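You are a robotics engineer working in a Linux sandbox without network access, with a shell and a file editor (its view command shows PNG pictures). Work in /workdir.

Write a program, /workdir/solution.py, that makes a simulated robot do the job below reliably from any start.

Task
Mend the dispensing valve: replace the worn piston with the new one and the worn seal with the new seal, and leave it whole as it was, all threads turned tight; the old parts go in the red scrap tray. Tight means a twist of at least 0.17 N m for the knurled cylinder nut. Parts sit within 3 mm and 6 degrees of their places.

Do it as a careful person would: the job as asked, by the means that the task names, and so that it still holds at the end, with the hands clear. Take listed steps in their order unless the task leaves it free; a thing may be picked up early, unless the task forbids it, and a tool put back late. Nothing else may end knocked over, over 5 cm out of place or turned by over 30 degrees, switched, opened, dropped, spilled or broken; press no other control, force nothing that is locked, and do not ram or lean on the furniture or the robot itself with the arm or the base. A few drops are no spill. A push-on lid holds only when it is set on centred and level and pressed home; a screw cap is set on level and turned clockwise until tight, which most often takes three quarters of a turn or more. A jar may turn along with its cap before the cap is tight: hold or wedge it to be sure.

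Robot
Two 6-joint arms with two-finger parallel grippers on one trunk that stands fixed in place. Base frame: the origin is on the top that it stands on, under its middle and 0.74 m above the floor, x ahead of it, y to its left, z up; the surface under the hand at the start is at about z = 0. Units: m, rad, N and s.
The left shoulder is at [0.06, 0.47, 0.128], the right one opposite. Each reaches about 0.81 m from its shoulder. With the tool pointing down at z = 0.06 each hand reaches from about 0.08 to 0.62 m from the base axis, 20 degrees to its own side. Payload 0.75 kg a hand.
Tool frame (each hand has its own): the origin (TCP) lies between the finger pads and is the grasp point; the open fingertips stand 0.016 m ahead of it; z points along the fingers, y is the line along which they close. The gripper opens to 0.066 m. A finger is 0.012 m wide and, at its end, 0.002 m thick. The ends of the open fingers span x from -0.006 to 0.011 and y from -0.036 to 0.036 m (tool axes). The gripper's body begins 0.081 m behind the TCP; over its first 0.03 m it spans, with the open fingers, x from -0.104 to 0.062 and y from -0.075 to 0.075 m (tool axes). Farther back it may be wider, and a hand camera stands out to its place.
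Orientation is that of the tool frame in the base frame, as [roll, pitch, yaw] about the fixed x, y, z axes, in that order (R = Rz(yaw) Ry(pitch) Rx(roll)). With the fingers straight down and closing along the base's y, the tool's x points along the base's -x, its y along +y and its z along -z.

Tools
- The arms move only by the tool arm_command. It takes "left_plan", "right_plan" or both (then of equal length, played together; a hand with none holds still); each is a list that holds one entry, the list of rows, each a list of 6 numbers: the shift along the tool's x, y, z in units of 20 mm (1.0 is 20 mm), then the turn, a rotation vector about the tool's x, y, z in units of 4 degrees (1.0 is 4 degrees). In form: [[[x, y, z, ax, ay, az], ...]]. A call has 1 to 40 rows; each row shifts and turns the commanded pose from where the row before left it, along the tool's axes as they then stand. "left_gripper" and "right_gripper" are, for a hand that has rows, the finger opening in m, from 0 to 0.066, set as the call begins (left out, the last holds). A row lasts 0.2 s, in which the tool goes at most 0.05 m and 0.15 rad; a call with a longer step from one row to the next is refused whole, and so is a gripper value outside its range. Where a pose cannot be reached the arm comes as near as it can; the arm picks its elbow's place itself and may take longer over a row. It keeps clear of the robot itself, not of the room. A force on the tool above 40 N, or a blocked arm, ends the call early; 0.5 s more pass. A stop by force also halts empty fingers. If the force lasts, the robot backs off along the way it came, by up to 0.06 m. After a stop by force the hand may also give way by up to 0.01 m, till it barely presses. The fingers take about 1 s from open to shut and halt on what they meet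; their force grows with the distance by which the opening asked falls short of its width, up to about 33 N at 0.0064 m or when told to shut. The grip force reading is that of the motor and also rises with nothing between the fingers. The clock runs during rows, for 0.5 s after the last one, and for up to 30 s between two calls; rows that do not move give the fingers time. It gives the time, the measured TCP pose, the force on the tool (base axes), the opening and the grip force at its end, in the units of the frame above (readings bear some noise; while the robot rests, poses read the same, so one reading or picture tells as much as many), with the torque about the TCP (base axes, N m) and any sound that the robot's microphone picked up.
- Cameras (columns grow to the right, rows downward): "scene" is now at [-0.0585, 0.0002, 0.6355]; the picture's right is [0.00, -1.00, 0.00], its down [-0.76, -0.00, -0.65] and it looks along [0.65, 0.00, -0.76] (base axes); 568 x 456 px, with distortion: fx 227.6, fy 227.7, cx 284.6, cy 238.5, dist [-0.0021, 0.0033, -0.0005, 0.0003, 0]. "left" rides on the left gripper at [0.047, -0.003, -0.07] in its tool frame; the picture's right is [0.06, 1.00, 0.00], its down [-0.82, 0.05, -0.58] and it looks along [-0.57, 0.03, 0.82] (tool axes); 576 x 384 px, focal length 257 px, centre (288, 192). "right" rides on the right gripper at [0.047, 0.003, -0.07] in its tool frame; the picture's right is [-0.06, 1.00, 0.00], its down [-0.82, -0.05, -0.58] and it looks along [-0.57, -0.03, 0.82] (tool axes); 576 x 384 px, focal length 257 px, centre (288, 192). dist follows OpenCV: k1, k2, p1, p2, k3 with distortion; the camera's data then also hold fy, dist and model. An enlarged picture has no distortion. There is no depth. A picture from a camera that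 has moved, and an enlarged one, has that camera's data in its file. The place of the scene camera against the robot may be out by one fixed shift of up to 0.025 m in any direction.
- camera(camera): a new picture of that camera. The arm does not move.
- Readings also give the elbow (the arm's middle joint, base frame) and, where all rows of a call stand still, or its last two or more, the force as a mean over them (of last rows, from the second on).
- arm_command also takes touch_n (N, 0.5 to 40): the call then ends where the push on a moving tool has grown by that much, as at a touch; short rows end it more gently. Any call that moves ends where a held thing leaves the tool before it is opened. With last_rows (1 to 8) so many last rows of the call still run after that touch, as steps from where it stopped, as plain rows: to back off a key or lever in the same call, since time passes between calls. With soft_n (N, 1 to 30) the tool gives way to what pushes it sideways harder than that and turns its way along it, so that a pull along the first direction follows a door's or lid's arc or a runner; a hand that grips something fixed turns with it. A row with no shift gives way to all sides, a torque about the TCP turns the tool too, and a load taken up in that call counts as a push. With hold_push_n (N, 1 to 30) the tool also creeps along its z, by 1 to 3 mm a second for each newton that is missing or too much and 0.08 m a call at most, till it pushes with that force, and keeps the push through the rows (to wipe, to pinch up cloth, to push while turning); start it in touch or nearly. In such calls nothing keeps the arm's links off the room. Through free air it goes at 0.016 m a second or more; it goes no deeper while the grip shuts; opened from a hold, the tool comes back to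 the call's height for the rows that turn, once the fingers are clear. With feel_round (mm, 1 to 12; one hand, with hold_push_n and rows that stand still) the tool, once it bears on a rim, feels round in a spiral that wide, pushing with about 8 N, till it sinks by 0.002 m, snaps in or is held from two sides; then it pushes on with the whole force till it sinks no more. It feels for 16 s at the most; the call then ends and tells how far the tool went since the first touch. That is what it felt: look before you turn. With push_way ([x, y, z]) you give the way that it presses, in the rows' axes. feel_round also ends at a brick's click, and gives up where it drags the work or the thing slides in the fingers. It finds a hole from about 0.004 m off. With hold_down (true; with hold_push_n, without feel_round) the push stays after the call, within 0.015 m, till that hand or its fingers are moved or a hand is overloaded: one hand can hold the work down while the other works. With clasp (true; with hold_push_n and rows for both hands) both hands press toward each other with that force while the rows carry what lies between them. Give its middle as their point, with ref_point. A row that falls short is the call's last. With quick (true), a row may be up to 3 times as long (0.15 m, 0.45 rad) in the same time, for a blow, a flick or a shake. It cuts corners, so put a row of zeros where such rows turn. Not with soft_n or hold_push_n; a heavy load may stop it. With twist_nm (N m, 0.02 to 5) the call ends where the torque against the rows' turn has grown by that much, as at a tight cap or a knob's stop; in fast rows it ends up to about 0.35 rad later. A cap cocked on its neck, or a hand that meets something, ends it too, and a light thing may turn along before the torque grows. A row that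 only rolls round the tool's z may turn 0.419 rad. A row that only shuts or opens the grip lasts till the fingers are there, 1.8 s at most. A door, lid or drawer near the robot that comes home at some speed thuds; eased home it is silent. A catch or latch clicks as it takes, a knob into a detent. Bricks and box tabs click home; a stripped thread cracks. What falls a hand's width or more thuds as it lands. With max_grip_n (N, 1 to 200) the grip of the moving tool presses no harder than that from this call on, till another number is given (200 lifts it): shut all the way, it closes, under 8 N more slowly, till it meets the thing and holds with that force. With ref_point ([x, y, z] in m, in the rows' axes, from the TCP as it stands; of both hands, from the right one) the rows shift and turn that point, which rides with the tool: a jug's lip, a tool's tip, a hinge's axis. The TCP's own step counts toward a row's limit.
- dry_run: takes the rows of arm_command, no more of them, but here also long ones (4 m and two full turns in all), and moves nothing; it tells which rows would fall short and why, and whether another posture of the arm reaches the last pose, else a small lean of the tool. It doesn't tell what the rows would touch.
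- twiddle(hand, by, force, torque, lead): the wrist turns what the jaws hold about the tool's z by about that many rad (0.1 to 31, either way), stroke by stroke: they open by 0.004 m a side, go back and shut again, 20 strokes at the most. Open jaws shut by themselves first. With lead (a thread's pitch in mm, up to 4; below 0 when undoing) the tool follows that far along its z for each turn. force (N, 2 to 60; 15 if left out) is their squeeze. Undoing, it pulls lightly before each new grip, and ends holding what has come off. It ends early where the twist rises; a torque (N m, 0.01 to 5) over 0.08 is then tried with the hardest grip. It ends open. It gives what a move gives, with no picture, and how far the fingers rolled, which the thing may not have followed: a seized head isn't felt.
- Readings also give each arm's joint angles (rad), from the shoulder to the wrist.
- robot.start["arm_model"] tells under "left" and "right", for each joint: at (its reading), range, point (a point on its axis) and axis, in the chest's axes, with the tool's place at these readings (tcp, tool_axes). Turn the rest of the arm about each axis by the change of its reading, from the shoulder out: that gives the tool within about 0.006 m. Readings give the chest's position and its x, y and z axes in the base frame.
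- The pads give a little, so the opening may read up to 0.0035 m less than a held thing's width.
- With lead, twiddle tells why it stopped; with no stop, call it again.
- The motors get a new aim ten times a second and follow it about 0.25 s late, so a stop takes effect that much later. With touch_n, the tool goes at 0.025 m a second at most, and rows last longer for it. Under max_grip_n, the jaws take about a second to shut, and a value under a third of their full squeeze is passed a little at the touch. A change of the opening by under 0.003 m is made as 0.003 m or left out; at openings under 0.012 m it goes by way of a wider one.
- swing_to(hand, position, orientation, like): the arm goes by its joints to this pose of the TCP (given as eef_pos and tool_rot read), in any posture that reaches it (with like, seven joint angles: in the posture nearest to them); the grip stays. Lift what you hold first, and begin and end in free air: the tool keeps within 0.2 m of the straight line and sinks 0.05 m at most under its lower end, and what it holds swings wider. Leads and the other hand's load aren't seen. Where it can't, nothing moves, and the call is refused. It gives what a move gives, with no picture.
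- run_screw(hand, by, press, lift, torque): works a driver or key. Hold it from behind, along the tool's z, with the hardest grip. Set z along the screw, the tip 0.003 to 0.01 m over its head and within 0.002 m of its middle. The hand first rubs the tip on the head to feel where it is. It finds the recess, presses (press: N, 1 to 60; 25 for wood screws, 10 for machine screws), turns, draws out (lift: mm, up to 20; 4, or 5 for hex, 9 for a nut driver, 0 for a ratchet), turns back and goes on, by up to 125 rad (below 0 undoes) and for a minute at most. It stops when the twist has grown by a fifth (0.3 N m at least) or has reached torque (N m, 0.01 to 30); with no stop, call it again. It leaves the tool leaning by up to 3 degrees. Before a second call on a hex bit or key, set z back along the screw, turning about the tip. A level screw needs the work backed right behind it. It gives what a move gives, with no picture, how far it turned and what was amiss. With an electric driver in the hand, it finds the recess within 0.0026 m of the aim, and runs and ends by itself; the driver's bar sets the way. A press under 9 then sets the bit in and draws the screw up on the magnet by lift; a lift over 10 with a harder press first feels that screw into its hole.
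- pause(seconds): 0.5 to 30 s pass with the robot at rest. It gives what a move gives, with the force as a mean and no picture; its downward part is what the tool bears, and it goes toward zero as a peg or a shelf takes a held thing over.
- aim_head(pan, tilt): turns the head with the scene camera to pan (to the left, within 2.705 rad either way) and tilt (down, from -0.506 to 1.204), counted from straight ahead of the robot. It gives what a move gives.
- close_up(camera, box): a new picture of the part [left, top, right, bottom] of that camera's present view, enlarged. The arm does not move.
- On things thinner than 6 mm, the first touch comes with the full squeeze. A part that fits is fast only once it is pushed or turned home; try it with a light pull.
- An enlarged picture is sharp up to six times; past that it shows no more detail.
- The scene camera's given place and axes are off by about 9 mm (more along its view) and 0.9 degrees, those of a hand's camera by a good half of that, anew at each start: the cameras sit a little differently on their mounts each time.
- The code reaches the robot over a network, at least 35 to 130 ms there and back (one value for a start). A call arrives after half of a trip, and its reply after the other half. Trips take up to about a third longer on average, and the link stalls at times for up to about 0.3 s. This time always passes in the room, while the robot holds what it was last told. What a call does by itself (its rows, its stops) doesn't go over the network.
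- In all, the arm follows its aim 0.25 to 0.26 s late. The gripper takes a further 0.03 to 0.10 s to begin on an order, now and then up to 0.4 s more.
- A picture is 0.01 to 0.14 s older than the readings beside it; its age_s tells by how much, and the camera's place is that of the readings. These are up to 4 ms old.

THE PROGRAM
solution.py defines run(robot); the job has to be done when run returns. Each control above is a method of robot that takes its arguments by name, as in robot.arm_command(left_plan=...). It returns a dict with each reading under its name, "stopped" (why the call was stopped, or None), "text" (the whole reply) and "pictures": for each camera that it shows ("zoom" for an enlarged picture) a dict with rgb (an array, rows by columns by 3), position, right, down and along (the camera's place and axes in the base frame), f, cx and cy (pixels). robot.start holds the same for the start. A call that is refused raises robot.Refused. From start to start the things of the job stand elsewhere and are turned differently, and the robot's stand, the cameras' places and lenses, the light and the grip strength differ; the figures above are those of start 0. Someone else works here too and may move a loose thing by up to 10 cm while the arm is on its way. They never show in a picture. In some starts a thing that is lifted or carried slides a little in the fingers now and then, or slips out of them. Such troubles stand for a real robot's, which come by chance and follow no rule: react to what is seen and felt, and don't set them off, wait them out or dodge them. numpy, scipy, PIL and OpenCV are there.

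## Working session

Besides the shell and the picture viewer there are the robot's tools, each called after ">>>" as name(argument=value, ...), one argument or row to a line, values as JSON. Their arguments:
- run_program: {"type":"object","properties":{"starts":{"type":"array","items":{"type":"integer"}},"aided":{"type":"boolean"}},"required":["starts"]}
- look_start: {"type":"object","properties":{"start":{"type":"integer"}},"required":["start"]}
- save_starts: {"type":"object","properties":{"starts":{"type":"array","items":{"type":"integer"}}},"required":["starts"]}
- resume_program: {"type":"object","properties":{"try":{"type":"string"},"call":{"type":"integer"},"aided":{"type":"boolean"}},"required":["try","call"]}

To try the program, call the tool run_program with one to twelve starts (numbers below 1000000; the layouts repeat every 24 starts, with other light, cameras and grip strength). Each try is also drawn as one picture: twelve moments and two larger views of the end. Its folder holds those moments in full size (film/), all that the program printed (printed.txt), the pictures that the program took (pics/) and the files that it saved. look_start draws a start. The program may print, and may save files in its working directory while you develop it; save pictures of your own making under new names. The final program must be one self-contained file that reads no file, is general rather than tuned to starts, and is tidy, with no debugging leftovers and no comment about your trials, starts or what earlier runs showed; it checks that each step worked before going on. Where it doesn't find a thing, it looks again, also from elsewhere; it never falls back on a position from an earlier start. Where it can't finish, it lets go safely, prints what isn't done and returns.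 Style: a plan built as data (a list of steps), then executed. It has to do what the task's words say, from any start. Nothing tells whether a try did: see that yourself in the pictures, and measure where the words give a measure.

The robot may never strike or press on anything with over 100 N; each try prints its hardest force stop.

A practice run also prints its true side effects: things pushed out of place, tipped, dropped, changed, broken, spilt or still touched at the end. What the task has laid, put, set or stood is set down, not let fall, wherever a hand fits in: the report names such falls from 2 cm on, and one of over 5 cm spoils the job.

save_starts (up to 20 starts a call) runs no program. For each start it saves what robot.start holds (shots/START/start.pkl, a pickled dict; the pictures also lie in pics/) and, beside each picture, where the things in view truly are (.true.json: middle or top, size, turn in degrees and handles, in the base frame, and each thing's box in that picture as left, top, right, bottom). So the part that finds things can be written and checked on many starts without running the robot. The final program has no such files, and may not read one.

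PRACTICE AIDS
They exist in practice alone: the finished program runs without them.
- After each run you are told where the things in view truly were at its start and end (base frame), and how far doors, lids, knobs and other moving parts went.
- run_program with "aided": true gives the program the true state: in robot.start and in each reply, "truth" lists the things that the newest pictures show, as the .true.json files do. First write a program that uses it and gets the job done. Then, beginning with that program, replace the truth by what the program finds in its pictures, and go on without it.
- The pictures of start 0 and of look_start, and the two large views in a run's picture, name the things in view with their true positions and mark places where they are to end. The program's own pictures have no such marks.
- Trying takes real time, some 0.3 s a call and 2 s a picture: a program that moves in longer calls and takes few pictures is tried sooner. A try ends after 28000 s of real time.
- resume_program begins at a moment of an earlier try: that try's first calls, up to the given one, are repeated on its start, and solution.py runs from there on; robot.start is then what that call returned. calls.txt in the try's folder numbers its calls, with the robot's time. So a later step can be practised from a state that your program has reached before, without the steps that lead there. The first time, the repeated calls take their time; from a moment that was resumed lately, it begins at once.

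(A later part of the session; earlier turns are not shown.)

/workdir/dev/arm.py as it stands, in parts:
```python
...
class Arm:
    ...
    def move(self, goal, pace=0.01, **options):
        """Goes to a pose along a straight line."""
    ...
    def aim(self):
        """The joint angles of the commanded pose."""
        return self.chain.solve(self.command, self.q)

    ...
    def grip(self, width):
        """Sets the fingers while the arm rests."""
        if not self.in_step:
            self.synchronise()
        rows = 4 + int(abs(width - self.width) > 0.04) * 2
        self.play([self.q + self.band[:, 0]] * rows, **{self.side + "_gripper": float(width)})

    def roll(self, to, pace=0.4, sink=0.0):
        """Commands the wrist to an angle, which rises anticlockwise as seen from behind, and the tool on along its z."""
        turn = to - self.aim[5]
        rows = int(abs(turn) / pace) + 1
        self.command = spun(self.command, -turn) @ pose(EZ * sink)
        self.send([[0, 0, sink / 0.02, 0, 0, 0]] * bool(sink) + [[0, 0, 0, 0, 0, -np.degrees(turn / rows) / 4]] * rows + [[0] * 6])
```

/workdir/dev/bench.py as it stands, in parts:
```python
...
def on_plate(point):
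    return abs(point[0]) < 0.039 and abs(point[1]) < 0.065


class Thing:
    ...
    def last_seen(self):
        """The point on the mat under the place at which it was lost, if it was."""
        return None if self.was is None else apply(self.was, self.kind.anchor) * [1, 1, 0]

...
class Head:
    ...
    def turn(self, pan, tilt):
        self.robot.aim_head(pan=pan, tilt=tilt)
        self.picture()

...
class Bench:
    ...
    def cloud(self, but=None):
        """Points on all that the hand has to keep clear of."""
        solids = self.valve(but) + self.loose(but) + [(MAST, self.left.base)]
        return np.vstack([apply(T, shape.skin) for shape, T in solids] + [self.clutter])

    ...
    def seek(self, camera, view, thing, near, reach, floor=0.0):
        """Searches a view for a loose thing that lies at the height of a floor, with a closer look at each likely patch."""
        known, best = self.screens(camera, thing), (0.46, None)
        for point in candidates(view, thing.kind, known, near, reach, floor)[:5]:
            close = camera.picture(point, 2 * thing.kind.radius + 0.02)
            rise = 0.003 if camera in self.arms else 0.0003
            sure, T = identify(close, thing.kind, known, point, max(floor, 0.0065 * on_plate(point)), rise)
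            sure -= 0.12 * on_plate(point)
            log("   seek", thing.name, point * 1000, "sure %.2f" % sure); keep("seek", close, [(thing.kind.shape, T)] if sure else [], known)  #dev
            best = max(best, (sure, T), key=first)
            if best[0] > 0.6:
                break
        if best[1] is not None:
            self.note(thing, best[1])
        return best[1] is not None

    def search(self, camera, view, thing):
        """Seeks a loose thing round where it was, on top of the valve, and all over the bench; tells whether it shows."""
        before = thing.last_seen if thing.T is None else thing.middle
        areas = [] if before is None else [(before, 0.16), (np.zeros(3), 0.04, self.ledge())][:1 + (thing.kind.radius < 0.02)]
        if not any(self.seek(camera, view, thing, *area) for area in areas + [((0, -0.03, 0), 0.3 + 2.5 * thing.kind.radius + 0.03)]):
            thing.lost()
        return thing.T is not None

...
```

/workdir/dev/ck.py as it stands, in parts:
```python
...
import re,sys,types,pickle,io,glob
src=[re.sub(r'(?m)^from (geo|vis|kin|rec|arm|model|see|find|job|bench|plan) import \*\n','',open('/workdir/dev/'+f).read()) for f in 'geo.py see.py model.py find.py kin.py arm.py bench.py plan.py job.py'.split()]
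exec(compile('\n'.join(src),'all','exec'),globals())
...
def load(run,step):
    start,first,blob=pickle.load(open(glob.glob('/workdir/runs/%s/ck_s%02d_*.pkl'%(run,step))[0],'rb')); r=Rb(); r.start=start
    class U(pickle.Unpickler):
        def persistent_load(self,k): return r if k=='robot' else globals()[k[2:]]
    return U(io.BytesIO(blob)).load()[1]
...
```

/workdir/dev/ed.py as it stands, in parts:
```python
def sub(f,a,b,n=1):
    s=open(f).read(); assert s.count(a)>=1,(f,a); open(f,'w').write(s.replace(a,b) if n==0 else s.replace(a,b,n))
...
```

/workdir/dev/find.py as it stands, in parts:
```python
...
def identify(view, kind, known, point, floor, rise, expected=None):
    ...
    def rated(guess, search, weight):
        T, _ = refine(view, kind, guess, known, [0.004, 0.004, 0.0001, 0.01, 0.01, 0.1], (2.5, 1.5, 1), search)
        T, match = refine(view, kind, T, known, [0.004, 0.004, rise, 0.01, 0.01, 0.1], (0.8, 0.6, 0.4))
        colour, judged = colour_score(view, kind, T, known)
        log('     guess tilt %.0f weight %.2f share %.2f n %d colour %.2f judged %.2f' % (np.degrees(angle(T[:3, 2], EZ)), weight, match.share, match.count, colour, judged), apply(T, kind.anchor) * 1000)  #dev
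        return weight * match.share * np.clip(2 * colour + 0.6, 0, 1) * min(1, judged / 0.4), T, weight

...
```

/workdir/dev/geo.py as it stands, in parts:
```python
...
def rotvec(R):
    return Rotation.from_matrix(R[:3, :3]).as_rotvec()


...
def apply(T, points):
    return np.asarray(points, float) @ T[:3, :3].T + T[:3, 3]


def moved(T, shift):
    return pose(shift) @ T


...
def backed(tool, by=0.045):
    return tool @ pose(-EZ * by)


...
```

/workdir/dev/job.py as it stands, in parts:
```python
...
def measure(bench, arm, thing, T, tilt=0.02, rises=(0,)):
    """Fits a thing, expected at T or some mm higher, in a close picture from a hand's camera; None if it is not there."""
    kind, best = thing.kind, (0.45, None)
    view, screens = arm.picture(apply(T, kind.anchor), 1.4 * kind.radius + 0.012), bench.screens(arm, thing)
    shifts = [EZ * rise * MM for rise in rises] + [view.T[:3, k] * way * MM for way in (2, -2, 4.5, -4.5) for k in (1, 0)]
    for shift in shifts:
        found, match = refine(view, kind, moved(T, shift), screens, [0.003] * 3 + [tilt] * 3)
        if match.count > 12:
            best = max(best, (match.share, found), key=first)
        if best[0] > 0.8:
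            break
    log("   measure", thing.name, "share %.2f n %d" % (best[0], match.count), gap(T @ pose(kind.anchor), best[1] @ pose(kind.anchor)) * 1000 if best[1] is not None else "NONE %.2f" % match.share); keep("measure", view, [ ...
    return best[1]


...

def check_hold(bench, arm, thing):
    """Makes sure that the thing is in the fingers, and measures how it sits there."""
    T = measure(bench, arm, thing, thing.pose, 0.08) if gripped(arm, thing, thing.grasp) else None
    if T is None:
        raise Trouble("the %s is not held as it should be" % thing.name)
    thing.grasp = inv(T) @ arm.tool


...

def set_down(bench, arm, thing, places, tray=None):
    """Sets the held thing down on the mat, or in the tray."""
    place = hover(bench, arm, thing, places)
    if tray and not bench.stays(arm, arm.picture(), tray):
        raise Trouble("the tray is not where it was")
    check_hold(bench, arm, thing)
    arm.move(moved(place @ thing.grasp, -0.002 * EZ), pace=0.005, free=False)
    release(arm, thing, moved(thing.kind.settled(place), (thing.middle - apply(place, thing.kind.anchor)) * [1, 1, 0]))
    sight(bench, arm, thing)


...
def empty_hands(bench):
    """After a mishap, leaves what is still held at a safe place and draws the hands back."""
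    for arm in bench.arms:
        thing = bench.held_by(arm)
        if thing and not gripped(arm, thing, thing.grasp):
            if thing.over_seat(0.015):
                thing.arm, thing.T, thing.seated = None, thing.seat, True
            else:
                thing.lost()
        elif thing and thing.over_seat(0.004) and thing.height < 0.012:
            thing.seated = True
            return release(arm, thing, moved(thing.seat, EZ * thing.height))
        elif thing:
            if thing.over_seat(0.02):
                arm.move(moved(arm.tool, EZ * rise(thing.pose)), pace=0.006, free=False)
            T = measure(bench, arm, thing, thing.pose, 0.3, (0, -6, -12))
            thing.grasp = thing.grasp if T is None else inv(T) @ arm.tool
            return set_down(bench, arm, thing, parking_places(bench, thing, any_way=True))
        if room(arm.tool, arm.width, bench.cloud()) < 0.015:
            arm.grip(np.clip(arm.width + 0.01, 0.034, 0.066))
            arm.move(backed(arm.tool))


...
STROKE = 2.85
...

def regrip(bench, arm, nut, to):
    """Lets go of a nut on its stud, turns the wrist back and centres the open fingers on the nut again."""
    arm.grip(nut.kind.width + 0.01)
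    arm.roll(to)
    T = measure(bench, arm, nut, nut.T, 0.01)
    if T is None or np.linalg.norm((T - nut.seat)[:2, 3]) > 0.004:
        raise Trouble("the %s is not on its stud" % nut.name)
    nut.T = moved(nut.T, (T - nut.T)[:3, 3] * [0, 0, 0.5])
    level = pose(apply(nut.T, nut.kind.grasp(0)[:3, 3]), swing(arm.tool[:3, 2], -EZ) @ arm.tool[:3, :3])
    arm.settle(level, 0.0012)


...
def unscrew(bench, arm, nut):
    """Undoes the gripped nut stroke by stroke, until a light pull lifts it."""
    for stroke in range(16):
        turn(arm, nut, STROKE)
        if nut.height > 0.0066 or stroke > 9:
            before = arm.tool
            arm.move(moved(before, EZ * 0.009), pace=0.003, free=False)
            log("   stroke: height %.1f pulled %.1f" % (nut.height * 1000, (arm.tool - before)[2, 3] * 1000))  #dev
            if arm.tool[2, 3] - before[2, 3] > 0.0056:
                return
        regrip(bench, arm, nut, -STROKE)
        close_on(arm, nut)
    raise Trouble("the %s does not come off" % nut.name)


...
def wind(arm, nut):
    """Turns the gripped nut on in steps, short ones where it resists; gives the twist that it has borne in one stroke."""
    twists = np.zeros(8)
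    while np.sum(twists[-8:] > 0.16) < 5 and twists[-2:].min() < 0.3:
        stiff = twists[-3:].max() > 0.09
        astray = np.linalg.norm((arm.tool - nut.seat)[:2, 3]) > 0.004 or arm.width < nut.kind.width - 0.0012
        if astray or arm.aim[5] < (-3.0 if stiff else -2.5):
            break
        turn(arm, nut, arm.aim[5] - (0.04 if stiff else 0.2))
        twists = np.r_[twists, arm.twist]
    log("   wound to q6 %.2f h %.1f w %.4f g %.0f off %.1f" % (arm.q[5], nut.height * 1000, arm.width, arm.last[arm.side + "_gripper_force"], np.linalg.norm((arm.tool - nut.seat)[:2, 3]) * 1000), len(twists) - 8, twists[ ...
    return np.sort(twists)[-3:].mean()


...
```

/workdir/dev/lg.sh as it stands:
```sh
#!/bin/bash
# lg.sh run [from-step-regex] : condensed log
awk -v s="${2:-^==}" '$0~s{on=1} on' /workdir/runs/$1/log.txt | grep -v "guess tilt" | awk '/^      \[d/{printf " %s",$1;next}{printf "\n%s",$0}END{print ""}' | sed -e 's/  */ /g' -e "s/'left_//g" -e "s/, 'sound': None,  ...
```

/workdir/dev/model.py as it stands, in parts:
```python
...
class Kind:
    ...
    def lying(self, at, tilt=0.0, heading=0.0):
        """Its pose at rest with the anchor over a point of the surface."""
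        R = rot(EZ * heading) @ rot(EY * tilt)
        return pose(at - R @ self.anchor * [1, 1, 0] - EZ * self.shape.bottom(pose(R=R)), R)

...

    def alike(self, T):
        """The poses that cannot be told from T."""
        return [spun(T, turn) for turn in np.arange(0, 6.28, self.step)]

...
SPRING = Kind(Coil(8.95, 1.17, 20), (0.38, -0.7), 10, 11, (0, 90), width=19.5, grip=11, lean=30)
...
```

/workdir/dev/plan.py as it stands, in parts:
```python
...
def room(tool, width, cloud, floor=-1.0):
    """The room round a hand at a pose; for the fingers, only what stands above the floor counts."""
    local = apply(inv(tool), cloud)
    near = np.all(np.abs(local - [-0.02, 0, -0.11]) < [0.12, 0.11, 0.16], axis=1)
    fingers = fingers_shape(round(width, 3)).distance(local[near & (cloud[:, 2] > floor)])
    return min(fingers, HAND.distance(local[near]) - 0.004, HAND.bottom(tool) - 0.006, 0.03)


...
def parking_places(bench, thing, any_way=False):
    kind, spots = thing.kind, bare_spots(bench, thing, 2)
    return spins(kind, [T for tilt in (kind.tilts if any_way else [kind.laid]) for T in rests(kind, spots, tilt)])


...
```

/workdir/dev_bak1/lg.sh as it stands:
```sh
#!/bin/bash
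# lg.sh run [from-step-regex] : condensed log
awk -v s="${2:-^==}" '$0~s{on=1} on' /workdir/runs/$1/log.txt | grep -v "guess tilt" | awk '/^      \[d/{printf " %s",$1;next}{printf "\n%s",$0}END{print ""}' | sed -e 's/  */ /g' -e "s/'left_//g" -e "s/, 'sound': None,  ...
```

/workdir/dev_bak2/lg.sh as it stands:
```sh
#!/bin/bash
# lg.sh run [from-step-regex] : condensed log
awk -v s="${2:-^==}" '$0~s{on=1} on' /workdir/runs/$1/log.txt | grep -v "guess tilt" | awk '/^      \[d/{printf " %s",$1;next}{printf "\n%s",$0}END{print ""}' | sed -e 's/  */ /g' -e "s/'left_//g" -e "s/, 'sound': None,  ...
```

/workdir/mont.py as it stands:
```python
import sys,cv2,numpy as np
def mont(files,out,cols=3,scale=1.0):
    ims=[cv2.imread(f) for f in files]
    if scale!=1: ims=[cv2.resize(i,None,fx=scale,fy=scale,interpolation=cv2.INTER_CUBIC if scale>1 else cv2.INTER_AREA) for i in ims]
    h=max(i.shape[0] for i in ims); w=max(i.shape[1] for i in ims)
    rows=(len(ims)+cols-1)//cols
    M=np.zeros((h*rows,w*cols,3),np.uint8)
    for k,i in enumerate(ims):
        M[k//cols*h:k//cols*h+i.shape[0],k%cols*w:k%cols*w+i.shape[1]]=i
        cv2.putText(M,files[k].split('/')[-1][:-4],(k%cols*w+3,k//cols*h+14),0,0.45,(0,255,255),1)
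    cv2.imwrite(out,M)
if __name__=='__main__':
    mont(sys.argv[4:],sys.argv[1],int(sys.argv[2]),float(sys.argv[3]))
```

```bash
cd /workdir/runs/038_start120 && python3 /workdir/mont.py /workdir/pics/a.png 3 0.9 d148*.jpg d150*.jpg d151*.jpg d156*.jpg ../038_start123/d125*.jpg ../038_start123/d129*.jpg; cat /workdir/dev/see.py
```

```text
from geo import *
# ---------------------------------------------------------------- shapes and pictures

class Shape:
    """A rigid thing as its visible edges and the convex solids that hide what is behind (sizes in mm)."""

    def __init__(self):
        self.lines, self.rings, self.walls, self.solids, self.corners = [], [], [], [], []

    def line(self, a, b):
        self.lines.append((np.array(a) * MM, np.array(b) * MM))
        return self

    def ring(self, r, z, at=(0, 0)):
        self.rings.append((np.array([at[0], at[1], z]) * MM, r * MM))
        return self

    def solid(self, corners, grow=-0.15):
        planes = np.unique(ConvexHull(np.array(corners) * MM).equations.round(7), axis=0)
        self.solids.append(planes - [0, 0, 0, grow * MM])
        self.corners.append(np.array(corners) * MM)
        return self

    def box(self, x, y, z, edges="xyz", levels=(0, 1)):
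        self.solid([(a, b, c) for a in x for b in y for c in z])
        for i in (0, 1):
            for j in (0, 1):
                if "x" in edges and j in levels:
                    self.line((x[0], y[i], z[j]), (x[1], y[i], z[j]))
                if "y" in edges and j in levels:
                    self.line((x[i], y[0], z[j]), (x[i], y[1], z[j]))
                if "z" in edges:
                    self.line((x[i], y[j], z[0]), (x[i], y[j], z[1]))
        return self

    def drum(self, r, z, at=(0, 0), rings=(0, 1), wall=True):
        turn = np.linspace(0, 2 * np.pi, 20, endpoint=False)
        self.solid([(at[0] + r * np.cos(t), at[1] + r * np.sin(t), h) for t in turn for h in z], -0.05)
        for i in rings:
            self.ring(r, z[i], at)
        if wall:
            self.walls.append((np.array(at) * MM, r * MM, z[0] * MM, z[1] * MM))
        return self

    @cached_property
    def middle(self):
        return np.mean([end for ends in self.lines for end in ends] + [centre for centre, _ in self.rings], axis=0)

    @cached_property
    def skin(self):
        """Points all over the surface, about 4 mm apart."""
        points = []
        for corners in self.corners:
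            for a, b, c in corners[ConvexHull(corners).simplices]:
                n = int(np.linalg.norm([b - a, c - a], axis=1).max() / 0.003) + 1
                u, v = np.array(np.triu_indices(n + 1)) / n
                points.append(a + np.outer(u, b - a) + np.outer(1 - v, c - a))
        points = np.vstack(points)
        return points[np.unique(np.floor(points / 0.004), axis=0, return_index=True)[1]]

    def bottom(self, T):
        """The height of the lowest point at a pose."""
        return apply(T, np.vstack(self.corners))[:, 2].min()

    def distance(self, points):
        """How far the nearest of the points is from the solids, at the least; below 0 inside."""
        return min((points @ planes[:, :3].T + planes[:, 3]).max(1).min(initial=1) for planes in self.solids)

    def samples(self, eye, spacing):
        """Points along the edges as seen from eye, with the edges' directions."""
        lines, points, ways = list(self.lines), [], []
        for at, r, z0, z1 in self.walls:
            way = eye[:2] - at
            for side in (-1, 1) if np.linalg.norm(way) > 1.5 * r else ():
                t = np.arctan2(way[1], way[0]) + side * np.arccos(r / np.linalg.norm(way))
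                foot = at + r * np.array([np.cos(t), np.sin(t)])
                lines.append((np.r_[foot, z0], np.r_[foot, z1]))
        for a, b in lines:
            n = max(2, int(np.linalg.norm(b - a) / spacing))
            points.append(a + np.outer((np.arange(n) + 0.5) / n, b - a))
            ways.append(np.tile(unit(b - a), (n, 1)))
        for centre, r in self.rings:
            t = np.linspace(0, 2 * np.pi, max(12, int(2 * np.pi * r / spacing)), endpoint=False)
            points.append(centre + r * np.c_[np.cos(t), np.sin(t), 0 * t])
            ways.append(np.c_[-np.sin(t), np.cos(t), 0 * t])
        return np.vstack(points), np.vstack(ways)

    def hides(self, eye, points):
        hidden = np.zeros(len(points), bool)
        for planes in self.solids:
            outside = planes[:, :3] @ eye + planes[:, 3]
            rate = (points - eye) @ planes[:, :3].T
            t = -outside / np.where(np.abs(rate) < 1e-12, 1e-12, rate)
            enter = np.where(rate < 0, t, 0).max(1)
            leave = np.where(rate >= 0, t, 1).min(1)
            hidden |= np.minimum(leave, 1) > np.maximum(enter, 0)
        return hidden


class Coil(Shape):
    """A spring, taken as a tube of wire rings; only its outline against other things counts."""

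    def __init__(self, r, wire, height):
        super().__init__()
        self.drum(r + wire, (0, height))
        z, t = (a.ravel() for a in np.meshgrid(np.linspace(2.3, height - 2.3, 11), np.arange(96) * np.pi / 48, indexing="ij"))
        self.core, self.wire = np.c_[r * np.cos(t), r * np.sin(t), z] * MM, wire * MM
        self.ways = np.c_[-np.sin(t), np.cos(t), 0 * t]

    def samples(self, eye, spacing):
        out = unit(np.cross(self.ways, self.core - eye)) * self.wire
        return np.vstack([self.core + out, self.core - out]), np.vstack([self.ways, self.ways])

    def hides(self, eye, points):
        along = unit(points - eye) @ (self.core - eye).T
        return np.any(np.sum((self.core - eye) ** 2, 1) - along ** 2 < (0.97 * self.wire) ** 2, axis=1)


def tints(rgb):
    """Red and blue against green, which light and shade leave much the same."""
    logs = np.log(rgb + 10.0)
    return logs[..., [0, 2]] - logs[..., [1]]


def mat_tint(picture):
    found = tints(cv2.blur(np.asarray(picture["rgb"]), (5, 5))).reshape(-1, 2)
    green = found[(found[:, 0] < -0.13) & (found[:, 1] < -0.02)]
    return np.median(green, axis=0) if len(green) > 500 else np.array([-0.24, -0.11])


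class View:
    """A picture with its pinhole camera; T is the camera's pose, mat the tint that this camera gives the mat."""

    def __init__(self, picture, T=None, mat=None):
        self.rgb, self.mat = np.asarray(picture["rgb"]), mat
        self.f, self.centre = picture["f"], np.array([picture["cx"], picture["cy"]]) - 0.5
        axes = Rotation.from_matrix(np.c_[picture["right"], picture["down"], picture["along"]])
        self.T = pose(picture["position"], axes.as_matrix()) if T is None else T
        self.size = np.array(self.rgb.shape[1::-1])
        self.smooth = cv2.GaussianBlur(self.rgb.astype(np.float32), (0, 0), 0.8)

    def project(self, points, T=None):
        local = apply(inv(self.T if T is None else T), points)
        return self.centre + self.f * local[..., :2] / np.maximum(local[..., 2:], 1e-3)

    def ray(self, pixel):
        flat = (np.asarray(pixel, float) - self.centre) / self.f
        return unit(np.concatenate([flat, np.ones_like(flat[..., :1])], -1) @ self.T[:3, :3].T)

    def at_height(self, pixel, z):
        way = self.ray(pixel)
        return self.T[:3, 3] + way * (z - self.T[2, 3]) / way[..., 2:]

    def box(self, at, radius, zoom=6):
        """The part of this picture that shows a ball of the radius round a point."""
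        half = self.f * radius / np.linalg.norm(at - self.T[:3, 3]) * self.size / self.size[1]
        half = np.clip(half, self.size / 2 / zoom, self.size / 2)
        middle = np.clip(self.project(at), half, self.size - half)
        return np.rint(np.r_[middle - half, middle + half]).astype(int).tolist()

    def inside(self, pixels, margin=3):
        return np.all((pixels > margin) & (pixels < self.size - 1 - margin), axis=-1)

    def colours(self, pixels):
        flat = pixels.reshape(len(pixels), -1, 2).astype(np.float32)
        found = cv2.remap(self.smooth, flat, None, cv2.INTER_LINEAR, borderMode=cv2.BORDER_REPLICATE)
        return found.reshape(pixels.shape[:-1] + (3,))

    def outline(self, shape, T, others=(), spacing=5):
        """The edge points of a shape that are in sight: points and directions, in its own axes."""
        eye = apply(inv(T), self.T[:3, 3])
        points, ways = shape.samples(eye, spacing * np.linalg.norm(eye - shape.middle) / self.f)
        placed = apply(T, points)
        keep = self.inside(self.project(placed)) & ((placed - self.T[:3, 3]) @ self.T[:3, 2] > 0.02)
        keep &= np.abs(np.sum(unit(points - eye) * ways, 1)) < 0.97
        for thing, where in [(shape, T), *others]:
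            back = inv(where)
            keep[keep] = ~thing.hides(apply(back, self.T[:3, 3]), apply(back, placed[keep]))
        return points[keep], ways[keep]

    def normals(self, points, ways):
        pixels = self.project(points)
        along = unit(self.project(points + 1e-4 * ways) - pixels)
        return pixels, along[:, ::-1] * [1, -1]

    def slopes(self, pixels, normals, reach):
        """The colour's rate of change across each edge, at half-pixel steps out to the reach."""
        steps = np.arange(-reach - 1, reach + 1.1, 0.5)
        across = pixels[:, None] + steps[:, None] * normals[:, None]
        along = (normals[:, ::-1] * [1, -1])[:, None]
        profile = sum(self.colours(across + k * along) for k in (-1.5, 0, 1.5)) / 3
        return steps[1:-1], np.linalg.norm(profile[:, 2:] - profile[:, :-2], axis=-1)

    def edges(self, pixels, normals, reach):
        """The offset of the likeliest edge along each normal, and a weight that is 0 where there is none."""
        steps, slope = self.slopes(pixels, normals, reach)
        before, here, after = slope[:, :-2], slope[:, 1:-1], slope[:, 2:]
        peak = (here >= before) & (here > after) & (here > 4)
        worth = peak * np.sqrt(np.minimum(here, 60)) * np.exp(-(steps[1:-1] / reach) ** 2)
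        rows, best = np.arange(len(pixels)), worth.argmax(1)
        a, b, c = before[rows, best], here[rows, best], after[rows, best]
        offset = steps[1:-1][best] + 0.25 * (a - c) / np.minimum(a - 2 * b + c, -1e-6)
        found = worth[rows, best] > 0
        return np.where(found, offset, 0), found * np.minimum(b / 20, 1)

    def best_shift(self, pixels, normals, reach):
        """The shift in the picture, within the reach, that lays the most edge points on edges that run their way."""
        scale = min(1.0, 16 / reach)
        small = cv2.GaussianBlur(cv2.resize(self.smooth, None, fx=scale, fy=scale, interpolation=cv2.INTER_AREA), (0, 0), 0.6)
        gx, gy = (cv2.Sobel(small, cv2.CV_32F, *order) / 8 for order in ((1, 0), (0, 1)))
        xx, xy, yy = (gx * gx).sum(2), (gx * gy).sum(2), (gy * gy).sum(2)
        r = int(np.ceil(reach * scale))
        norm = xx + yy + 25
        fields = np.pad(np.stack([(xx - yy) / norm, 2 * xy / norm]), ((0, 0), (r + 1, r + 1), (r + 1, r + 1)))
        total = np.zeros((2 * r + 1, 2 * r + 1))
        for (u, v), (a, b) in zip(np.rint((pixels + 0.5) * scale + 0.5).astype(int), normals):
            patch = fields[:, v:v + 2 * r + 1, u:u + 2 * r + 1]
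            total += np.maximum(patch[0] * (a * a - b * b) + patch[1] * 2 * a * b, 0) ** 2
        row, column = np.unravel_index(total.argmax(), total.shape)
        return np.array([column - r, row - r]) / scale, total.max() / len(pixels)


class Match:
    """How well a fit came out: the share of edge points found, their number, and the information on its numbers."""

    def __init__(self, numbers, share, count, information):
        self.numbers, self.share, self.count, self.information = numbers, share, count, information


def fit(sights, spread, reaches, search=0):
    """Adjusts some numbers, from zero, until modelled edges lie on those in the pictures.

    Each sight is (view, shape, place, screens): place(numbers) is the shape's pose in the frame of the view, and
    screens are (shape, pose) of what may hide it. Spread is how far each number may be out. Reaches and the first,
    rough search are lengths at the thing.
    """
    prior = np.diag(1 / np.asarray(spread, float) ** 2)
    x, steps = np.zeros(len(prior)), np.eye(len(prior)) * 1e-6
    for stage, reach in enumerate([search] * bool(search) + list(reaches)):
        targets = []
        for view, shape, place, screens in sights:
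            T = place(x)
            points, ways = view.outline(shape, T, screens)
            if len(points) < 4:
                continue
            pixels, normals = view.normals(apply(T, points), ways @ T[:3, :3].T)
            scale = view.f / np.linalg.norm(apply(T, points.mean(0)) - view.T[:3, 3])
            span = max(reach * scale, 1.5)
            if search and stage == 0:
                shift = view.best_shift(pixels, normals, span)[0]
                offsets, weights = normals @ shift, np.full(len(points), 0.3)
            else:
                offsets, weights = view.edges(pixels, normals, span)
            targets.append((view, place, points, pixels + offsets[:, None] * normals, normals, weights, span, scale))
        if not targets:
            return Match(x, 0.0, 0, 0 * prior)

        def misses(numbers):
            return np.concatenate([np.sum((view.project(apply(place(numbers), points)) - goal) * normals, 1)
                                   for view, place, points, goal, normals, *_ in targets])

        weights, spans, scales = (np.concatenate([np.broadcast_to(t[k], len(t[2])) for t in targets]) for k in (5, 6, 7))
        miss = misses(x)
        J = np.stack([misses(x + step) - miss for step in steps], 1) / 1e-6
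        for _ in range(5):
            trust = weights / (1 + (4 * miss / spans) ** 2) / np.maximum(spans / 2, 1) ** 2
            information = J.T @ (trust[:, None] * J)
            x = x - np.linalg.solve(information + prior, J.T @ (trust * miss) + prior @ x)
            miss = misses(x)
    found = (weights > 0) & (np.abs(miss) < np.maximum(0.7, 0.25 * MM * scales))
    return Match(x, found.mean(), len(miss), information)


def register(view, things, screens=(), search=0, spread=(0.004, 0.03), reaches=(2.5, 1.5, 1, 0.6, 0.4)):
    """Moves the view's camera to where the things, which stand at known poses, fit its picture."""
    start = view.T

    def sight(k):
        shape, T = things[k]
        return view, shape, lambda x: start @ inv(nudged(start, x)) @ T, [*things[:k], *things[k + 1:], *screens]

    match = fit([sight(k) for k in range(len(things))], np.repeat(spread, 3), np.array(reaches) * MM, search)
    view.T = nudged(start, match.numbers)
    return match
```

View /workdir/pics/a.png

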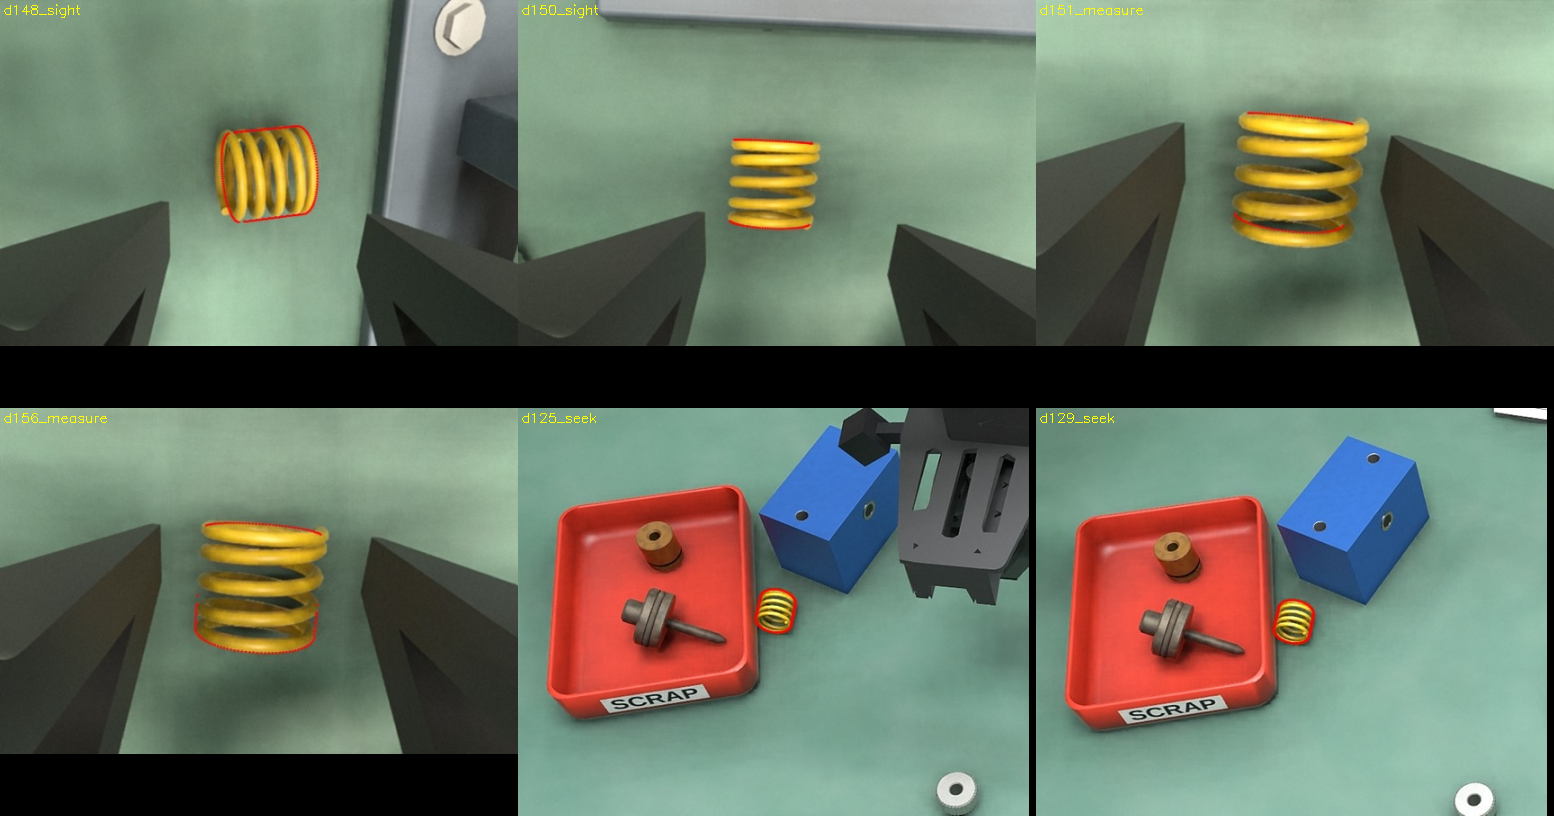

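```bash
cd /workdir/runs && python3 - <<'E'
import pickle,numpy as np,glob
np.set_printoptions(precision=3,suppress=True)
for f in sorted(glob.glob('0[23]*_*/calls.pkl')):
    try: c=pickle.load(open(f,'rb'))
    except Exception as e: continue
    for i,(n,kw,r,_) in enumerate(c):
        if 'held thing left' in (r.get('stopped') or ''):
            s='left' if 'left_plan' in kw else 'right'
            j=max(k for k in range(i) if c[k][1].get(s+'_gripper')==0)
            p=[x for x in c[:i] if s+'_eef_pos' in x[2]][-1][2]
            print(f[:-10],i,'row',r['stopped'].split()[3],'of',len(kw[s+'_plan'][0]),'gripped at',np.array(c[j][2][s+'_eef_pos']),'t+%.1f'%(r['clock']-c[j][2]['clock']),'from',np.array(p[s+'_eef_pos']),'at',np.array(r[s+'_eef_pos']),'w %.3f g%.0f'%(p[s+'_width'],p[s+'_gripper_force']))
E
```

```text
031_start48 405 row 9 of 21 gripped at [0.379 0.163 0.02 ] t+6.7 from [0.378 0.164 0.054] at [0.333 0.058 0.186] w 0.020 g32
031_start54 173 row 6 of 9 gripped at [0.295 0.016 0.147] t+7.9 from [0.295 0.017 0.151] at [0.294 0.017 0.169] w 0.020 g33
036_start91 241 row 8 of 19 gripped at [0.241 0.088 0.092] t+2.8 from [0.241 0.088 0.092] at [0.24  0.088 0.129] w 0.021 g28
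036_start93 344 row 7 of 15 gripped at [ 0.323 -0.151  0.057] t+73.7 from [0.298 0.075 0.147] at [0.296 0.054 0.139] w 0.006 g10
037_start102 146 row 9 of 9 gripped at [0.294 0.017 0.149] t+11.6 from [0.294 0.019 0.158] at [0.296 0.018 0.165] w 0.021 g28
037_start107 150 row 7 of 9 gripped at [0.248 0.019 0.15 ] t+8.2 from [0.247 0.019 0.157] at [0.247 0.019 0.175] w 0.021 g32
037_start107 163 row 7 of 9 gripped at [0.247 0.019 0.152] t+2.4 from [0.247 0.019 0.152] at [0.233 0.012 0.154] w 0.021 g32
037_start107 200 row 11 of 23 gripped at [0.248 0.044 0.117] t+8.6 from [0.248 0.045 0.18 ] at [0.248 0.183 0.202] w 0.048 g32
038_start120 233 row 13 of 21 gripped at [0.298 0.049 0.107] t+3.5 from [0.298 0.049 0.107] at [0.297 0.05  0.169] w 0.033 g26
```

```bash
cd /workdir/runs && W=120 ../dev/lg.sh 038_start125 '^== 6' | grep -v "tray amiss" | sed -n '8,24p'; W=120 ../dev/lg.sh 038_start121 '^== 6' | grep -v "tray amiss" | sed -n '8,20p';  W=120 ../dev/lg.sh 038_start122 '^== 13' | grep -v "tray amiss" | sed -n '8,16p'
```

```text
 move t 357 miss [ 0.06 0.73 -2.43 1.23 -0.64 -0.52] w 0.0618 F [5.2, -12.1, 1.7]
 move t 359 miss [ 0.54 -0.02 -0.56 -1.61 -1.93 0.45] w 0.0618 F [-3.0, 7.1, -4.6]
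 move t 365 miss [-0.03 -0.6 -4.7 10.46 5.81 -3.08] w 0.0480 F [3.6, -6.1, -1.0]
 measure cylinder share 0.94 n 223 [ 0.41 0.11 -0.55 -2.65 -0.37 2.31] [d059]
 !! INDUCED DROP cylinder [ -0.49 0.59 175. ] tilt 1
 TROUBLE induced | call 215
 move t 372 miss [-0.15 0.24 -1.34 4.27 2. -1.44] w 0.0477 F [-3.4, 6.3, -7.9]
 measure cylinder share 0.45 n 218 NONE 0.18 [d060]
 travel t 377 miss [ -0.66 -3.54 5.92 -17.34 -3.8 2.41] q [ 1.41 -0.07 2.19 -0.08 1.02 -0.2 ]
 measure cylinder share 0.45 n 228 NONE 0.18 [d061]
 TROUBLE the cylinder is not held as it should be | call 219
 measure cylinder share 0.45 n 227 NONE 0.19 [d062]
 travel t 380 miss [-0. 0.97 -1.35 6.22 0.83 -2.81] q [ 1.41 -0.07 2.19 -0.08 1.02 -0.2 ]
 measure cylinder share 0.45 n 233 NONE 0.20 [d063]
 TROUBLE the cylinder is not held as it should be | call 222
 measure cylinder share 0.45 n 229 NONE 0.15 [d064]
 travel t 382 miss [ 0.32 0.2 1.45 -5.61 -1.81 -2.7 ] q [ 1.41 -0.07 2.19 -0.08 1.02 -0.2 ]
 move t 296 miss [ 0.45 -0.49 0.07 -1.07 -1.15 -2.27] w 0.0616 F [4.3, -4.2, -0.6]
 move t 302 miss [-0.43 -0.18 -5.17 9.36 7.85 1.95] w 0.0479 F [-1.8, 4.4, -5.2]
 measure cylinder share 0.95 n 221 [ 0.4 0.69 -0.12 -10.59 -2.84 3.05] [d051]
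 !! INDUCED DROP cylinder [ -1.69 2.3 192.02] tilt 3
 TROUBLE induced | call 171 [d052]
 travel t 314 miss [-0.51 0.08 3.19 -6.22 -2.42 2.66] q [ 1.03 0.45 1.15 0.04 1.55 -0.57]
 look share 0.35 n 191 [-1.33 0.13 0.68 -2.14 -8.34 0.58] [d053]
 measure cylinder share 0.45 n 221 NONE 0.20 [d054]
 seek cylinder [ -11.33 -124.67 25. ] sure 0.15 [d055]
 seek cylinder [ -11.33 -177.33 25. ] sure 0.15 [d056]
 seek cylinder [ -45.33 -358.67 25. ] sure 0.00 [d057]
 seek cylinder [ 39.67 -415.33 25. ] sure 0.00 [d058]
 TROUBLE the cylinder is not where it was | call 181 [d059]
 move t 718 miss [ 0.44 -0.13 1.2 -6.01 -3.09 -2.3 ] w 0.0614 F [0.9, -1.6, -2.0]
 move t 722 miss [-0.53 0.28 -2.68 7.16 4.24 0.88] w 0.0480 F [0.1, -3.8, -7.1]
 measure cylinder share 0.93 n 234 [ 0.28 0.62 -0.73 6.65 -0.04 2.45] [d153]
 !! INDUCED DROP cylinder [ -1.09 5.49 197.2 ] tilt 4
 TROUBLE induced | call 414
 travel t 733 miss [-2.16 -2.51 0.65 -3.99 -2.48 -2.91] q [ 1.03 0.07 1.72 -0.01 1.36 -0.58]
 look share 0.41 n 121 [ 0.28 0.35 -0.16 -1.45 0.78 -0.14] [d154]
 measure cylinder share 0.45 n 113 NONE 0.07 [d155]
 seek cylinder [ 39.67 -73.67 25. ] sure 0.10 [d156]
```

```bash
cd /workdir/runs && python3 /workdir/mont.py /workdir/pics/a.png 3 0.8 038_start125/d060*.jpg 038_start121/d053*.jpg 038_start121/d059*.jpg 038_start122/d154*.jpg 038_start122/film/11*.png 038_start121/film/11*.png
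```

```text
(no output)
```

View /workdir/pics/a.png

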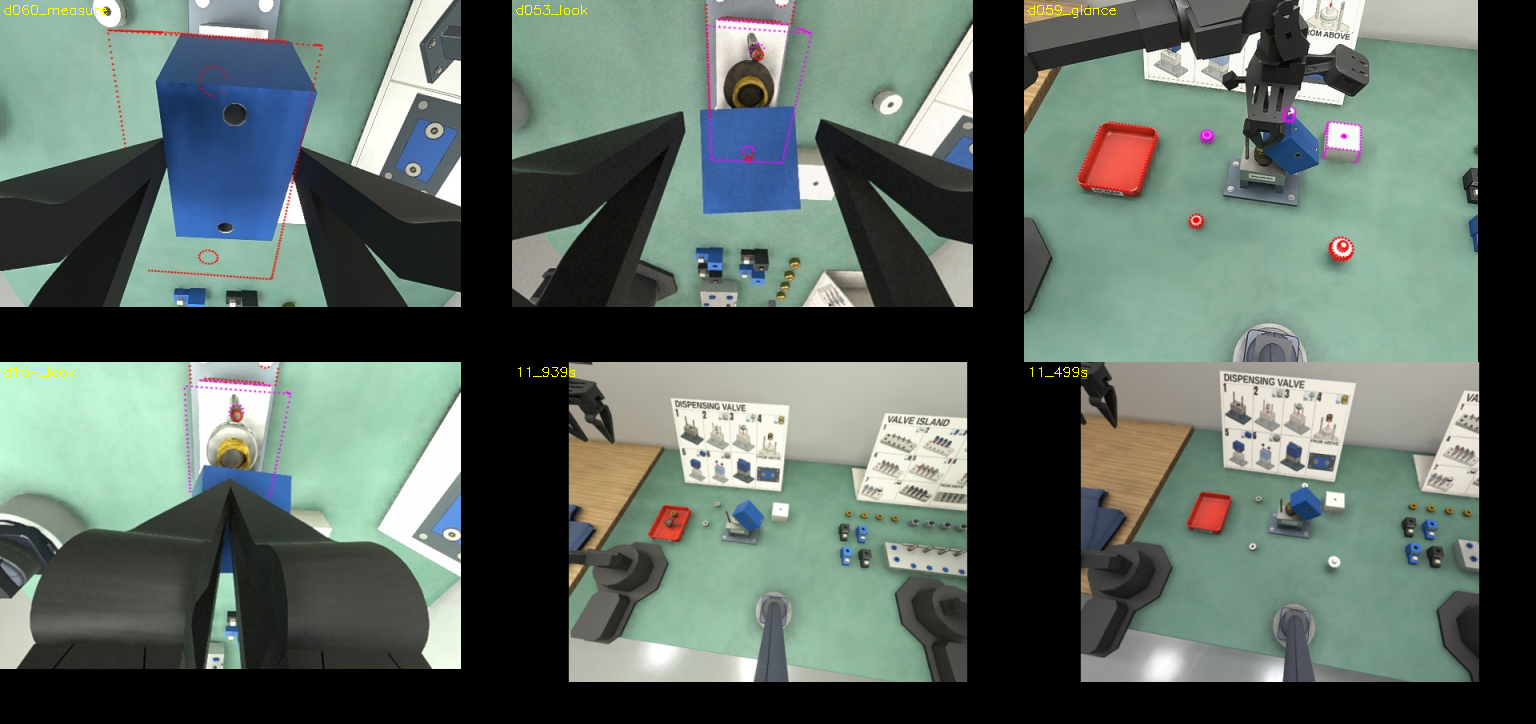

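```bash
cd /workdir/dev && python3 - <<'E'
from ed import *
# 1. nuts
sub('job.py','''    arm.grip(nut.kind.width + 0.01)
    arm.roll(to)''','''    arm.grip(nut.kind.width + 0.018)
    if astray(arm, nut):
        arm.move(moved(arm.tool, (nut.seat - arm.tool)[:3, 3] * [1, 1, 0]), pace=0.003)
    arm.roll(to)''')
sub('job.py','''def regrip(bench, arm, nut, to):''','''def astray(arm, nut):
    """Whether the fingers are working their way off a nut on its stud."""
    return np.linalg.norm((arm.tool - nut.seat)[:2, 3]) > 0.004 or arm.width < nut.kind.width - 0.0012


def regrip(bench, arm, nut, to):''')
sub('job.py','''        astray = np.linalg.norm((arm.tool - nut.seat)[:2, 3]) > 0.004 or arm.width < nut.kind.width - 0.0012
        if astray or arm.aim''','''        if astray(arm, nut) or arm.aim''')
sub('job.py','''    """Undoes the gripped nut stroke by stroke, until a light pull lifts it."""
    for stroke in range(16):
        turn(arm, nut, STROKE)
        if nut.height > 0.0066 or stroke > 9:''','''    """Undoes the gripped nut stroke by stroke, in steps while it may be tight, until a light pull lifts it."""
    for stroke in range(18):
        while arm.aim[5] < STROKE - 0.1 and not astray(arm, nut):
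            turn(arm, nut, min(arm.aim[5] + 0.8, STROKE) if nut.height < 0.0007 else STROKE)
        if nut.height > 0.0066 or stroke > 11:''')
# 2. safe set-down
sub('job.py','''def set_down(bench, arm, thing, places, tray=None):''','''def set_down(bench, arm, thing, places, tray=None, blind=False):''')
sub('job.py','''    check_hold(bench, arm, thing)
    arm.move(moved(place @ thing.grasp, -0.002''','''    if not blind:
        check_hold(bench, arm, thing)
    arm.move(moved(place @ thing.grasp, -0.002''')
sub('job.py','''0.3, (0, -6, -12))''','''0.3, (0, -6, -12, -18))''')
sub('job.py','''parking_places(bench, thing, any_way=True))
        if room(arm.tool, arm.width, bench.cloud()) < 0.015:
            arm.grip(np.clip(arm.width + 0.01, 0.034, 0.066))
            arm.move(backed(arm.tool))''','''parking_places(bench, thing, any_way=True), blind=True)
        hemmed_in = room(arm.tool, arm.width, bench.cloud()) < 0.015
        if hemmed_in or arm.width < 0.03:
            arm.grip(np.clip(arm.width + 0.01, 0.034, 0.066))
        if hemmed_in:
            arm.move(backed(arm.tool))''')
# 3. distance prior
sub('bench.py','''        """The point on the mat under the place at which it was lost, if it was."""
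        return None if self.was is None else apply(self.was, self.kind.anchor) * [1, 1, 0]''','''        """The point on the mat under the place at which it was last known to be; None if it has not been seen."""
        T = self.was if self.pose is None else self.pose
        return None if T is None else apply(T, self.kind.anchor) * [1, 1, 0]''')
sub('bench.py','''            sure -= 0.12 * on_plate(point)
''','''            away = 0 if thing.last_seen is None else np.linalg.norm((point - thing.last_seen)[:2])
            sure -= 0.12 * on_plate(point) + 0.7 * max(away - 0.16, 0)
''')
sub('bench.py','''        before = thing.last_seen if thing.T is None else thing.middle
''','''        before = thing.last_seen
''')
# 4. depth of a lying spring
sub('model.py','''    def alike(self, T):''','''    def leeway(self, T):
        """How far a picture may correct its height; a spring on its side shows too little of an outline for that."""
        return 0.0001 if isinstance(self.shape, Coil) and abs(T[2, 2]) < 0.5 else 0.003

    def alike(self, T):''')
sub('find.py','[0.004, 0.004, rise, 0.01, 0.01, 0.1]','[0.004, 0.004, min(rise, kind.leeway(T)), 0.01, 0.01, 0.1]')
sub('job.py','[0.003] * 3 + [tilt] * 3','[0.003, 0.003, kind.leeway(T)] + [tilt] * 3')
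E
cat t28.py | head -50; grep -n "def backed" -A4 geo.py kin.py
```

```text
from ck import *
import t25,time,json
for k in ('direct','relay','stance','route','parking_places','tray_places','seat_places','Trouble'): setattr(t25,k,globals()[k])
def fresh(run,step):
    b=load(run,step); b0=load(run,1)
    f=sorted(glob.glob('/workdir/runs/%s/pics/0*_scene.json'%run))[2]; d=json.load(open(f))
    d['rgb']=cv2.imread(f[:-4]+'png')[:,:,::-1]; v=View(d,mat=b.head.mat); v.T=b.head.fix@v.T
    b0.head.picture=lambda *a:v; b0.chart(); b.clutter=b0.clutter
    return b
def trial(b,name,at,tilt,h,what='seat'):
    th=b.things[name]; th.T,th.seated=th.kind.lying(np.r_[at,0],np.radians(tilt),h),False
    for a in b.arms: a.q=HOME
    t0=time.time(); print(t25.go(b,name,what),'t%.0f'%(time.time()-t0),end=' | ',flush=True); th.seated=False
geo.py:80:def backed(tool, by=0.045):
geo.py-81-    return tool @ pose(-EZ * by)
geo.py-82-
geo.py-83-
geo.py-84-def spun(T, turn):
```

```bash
cd /workdir/dev && cat t25.py | head -40; cat > t30.py <<'E'
from t28 import *
t25.clear_of=clear_of
b=load('038_start123',12)
for t in b.things.values(): t.__dict__.setdefault('was',None)
th=b.things['spring']; tray=b.things['tray'].T
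print('tray',tray[:3,3],rotvec(tray))
h=rotvec(tray)[2]
th.T=SPRING.lying(apply(tray,[0,-0.0655-0.015*0,0])*[1,1,0],np.pi/2,h)
for d in ([0,-0.0655],[0,-0.0805],[-0.0805,0],[-0.0655,0]):
    print(d,apply(tray,np.r_[d,0]))
E
python3 t30.py
```

```text
"""offline planner test: new piston at all headings. usage: t25.py STARTS"""
import pickle,json,time,sys,builtins
builtins.log=lambda *a:0; builtins.keep=lambda *a,**k:0
from plan import *
np.set_printoptions(precision=0,suppress=True,linewidth=200)
class R: pass
def setup(s):
    r=R(); r.start=pickle.load(open(f'../shots/{s}/start.pkl','rb')); b=Bench(r); T={}
    for c in ('scene','left','right'):
        for t in json.load(open(f'../shots/{s}/pics/000_{c}.true.json'))['things']: T[t['name']]=t
    V=pose(np.array(T['blue air cylinder']['centre'])*[1,1,0])
    for a in b.arms: a.valve=V; a.calibrated=True; a.q=HOME
    b.head.fix=inv(V); b.things['tray'].T=pose([0,.265,0]); b.things['holder'].T=pose([.1,-.135,0])
    pic=r.start['pictures']['scene']; b.head.picture=lambda *a:View(pic,inv(V)@View(pic).T,b.head.mat)
    for n in ('new seal','new piston'):
        t=T[n]; k=b.things[n].kind; tilt=np.radians({135:136}.get(t['tilt'],t['tilt']))
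        at=(np.array(t['centre'])-V[:3,3])*[1,1,0]; head=0
        if tilt:
            view=b.head.picture(); view.T=view.T
            p=candidates(view,k,[],at,0.04)[0]
            G=[g for _,g in guesses(view,k,[],p) if abs(angle(g[:3,2],EZ)-tilt)<0.05]
            head=np.arctan2(G[0][1,2],G[0][0,2]) if G else 0
        b.things[n].T=k.lying(at,tilt,head); b.things[n].info=(at,tilt,head)
    b.chart(); return b
def go(b,name,what):
    th=b.things[name]; out=''
    for k in range(5):
        places={'park':parking_places,'tray':tray_places,'seat':seat_places}[what](b,th)
        w=direct(b,th,places,what=='seat' or th.seated); final=w is not None
        if final: arm,G=b.left,w
        else:
            w=relay(b,th) or relay(b,th,True)
            if w is None: return out+'NOPLAN'
            arm,G,places=w
        T=th.T; cost,P=stance(arm,th,places,G,b.cloud(th))
        if P is None: return out+'NOPLACE'
        try:
            arm.width=clear_of(th.kind.span(G)); arm.q=route(b,arm,arm.angles(backed(T@G)))[-1]; arm.width=th.kind.width
            arm.q=arm.angles(moved(T@G,EZ*rise(T))); th.arm,th.grasp,th.seated=arm,G,False
            route(b,arm,arm.angles(moved(P@G,EZ*rise(P))))
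tray [-0.  0. -0.] [-0. -0.  0.]
[0, -0.0655] [0. 0. 0.]
[0, -0.0805] [0. 0. 0.]
[-0.0805, 0] [-0.  0. -0.]
[-0.0655, 0] [-0.  0. -0.]
```

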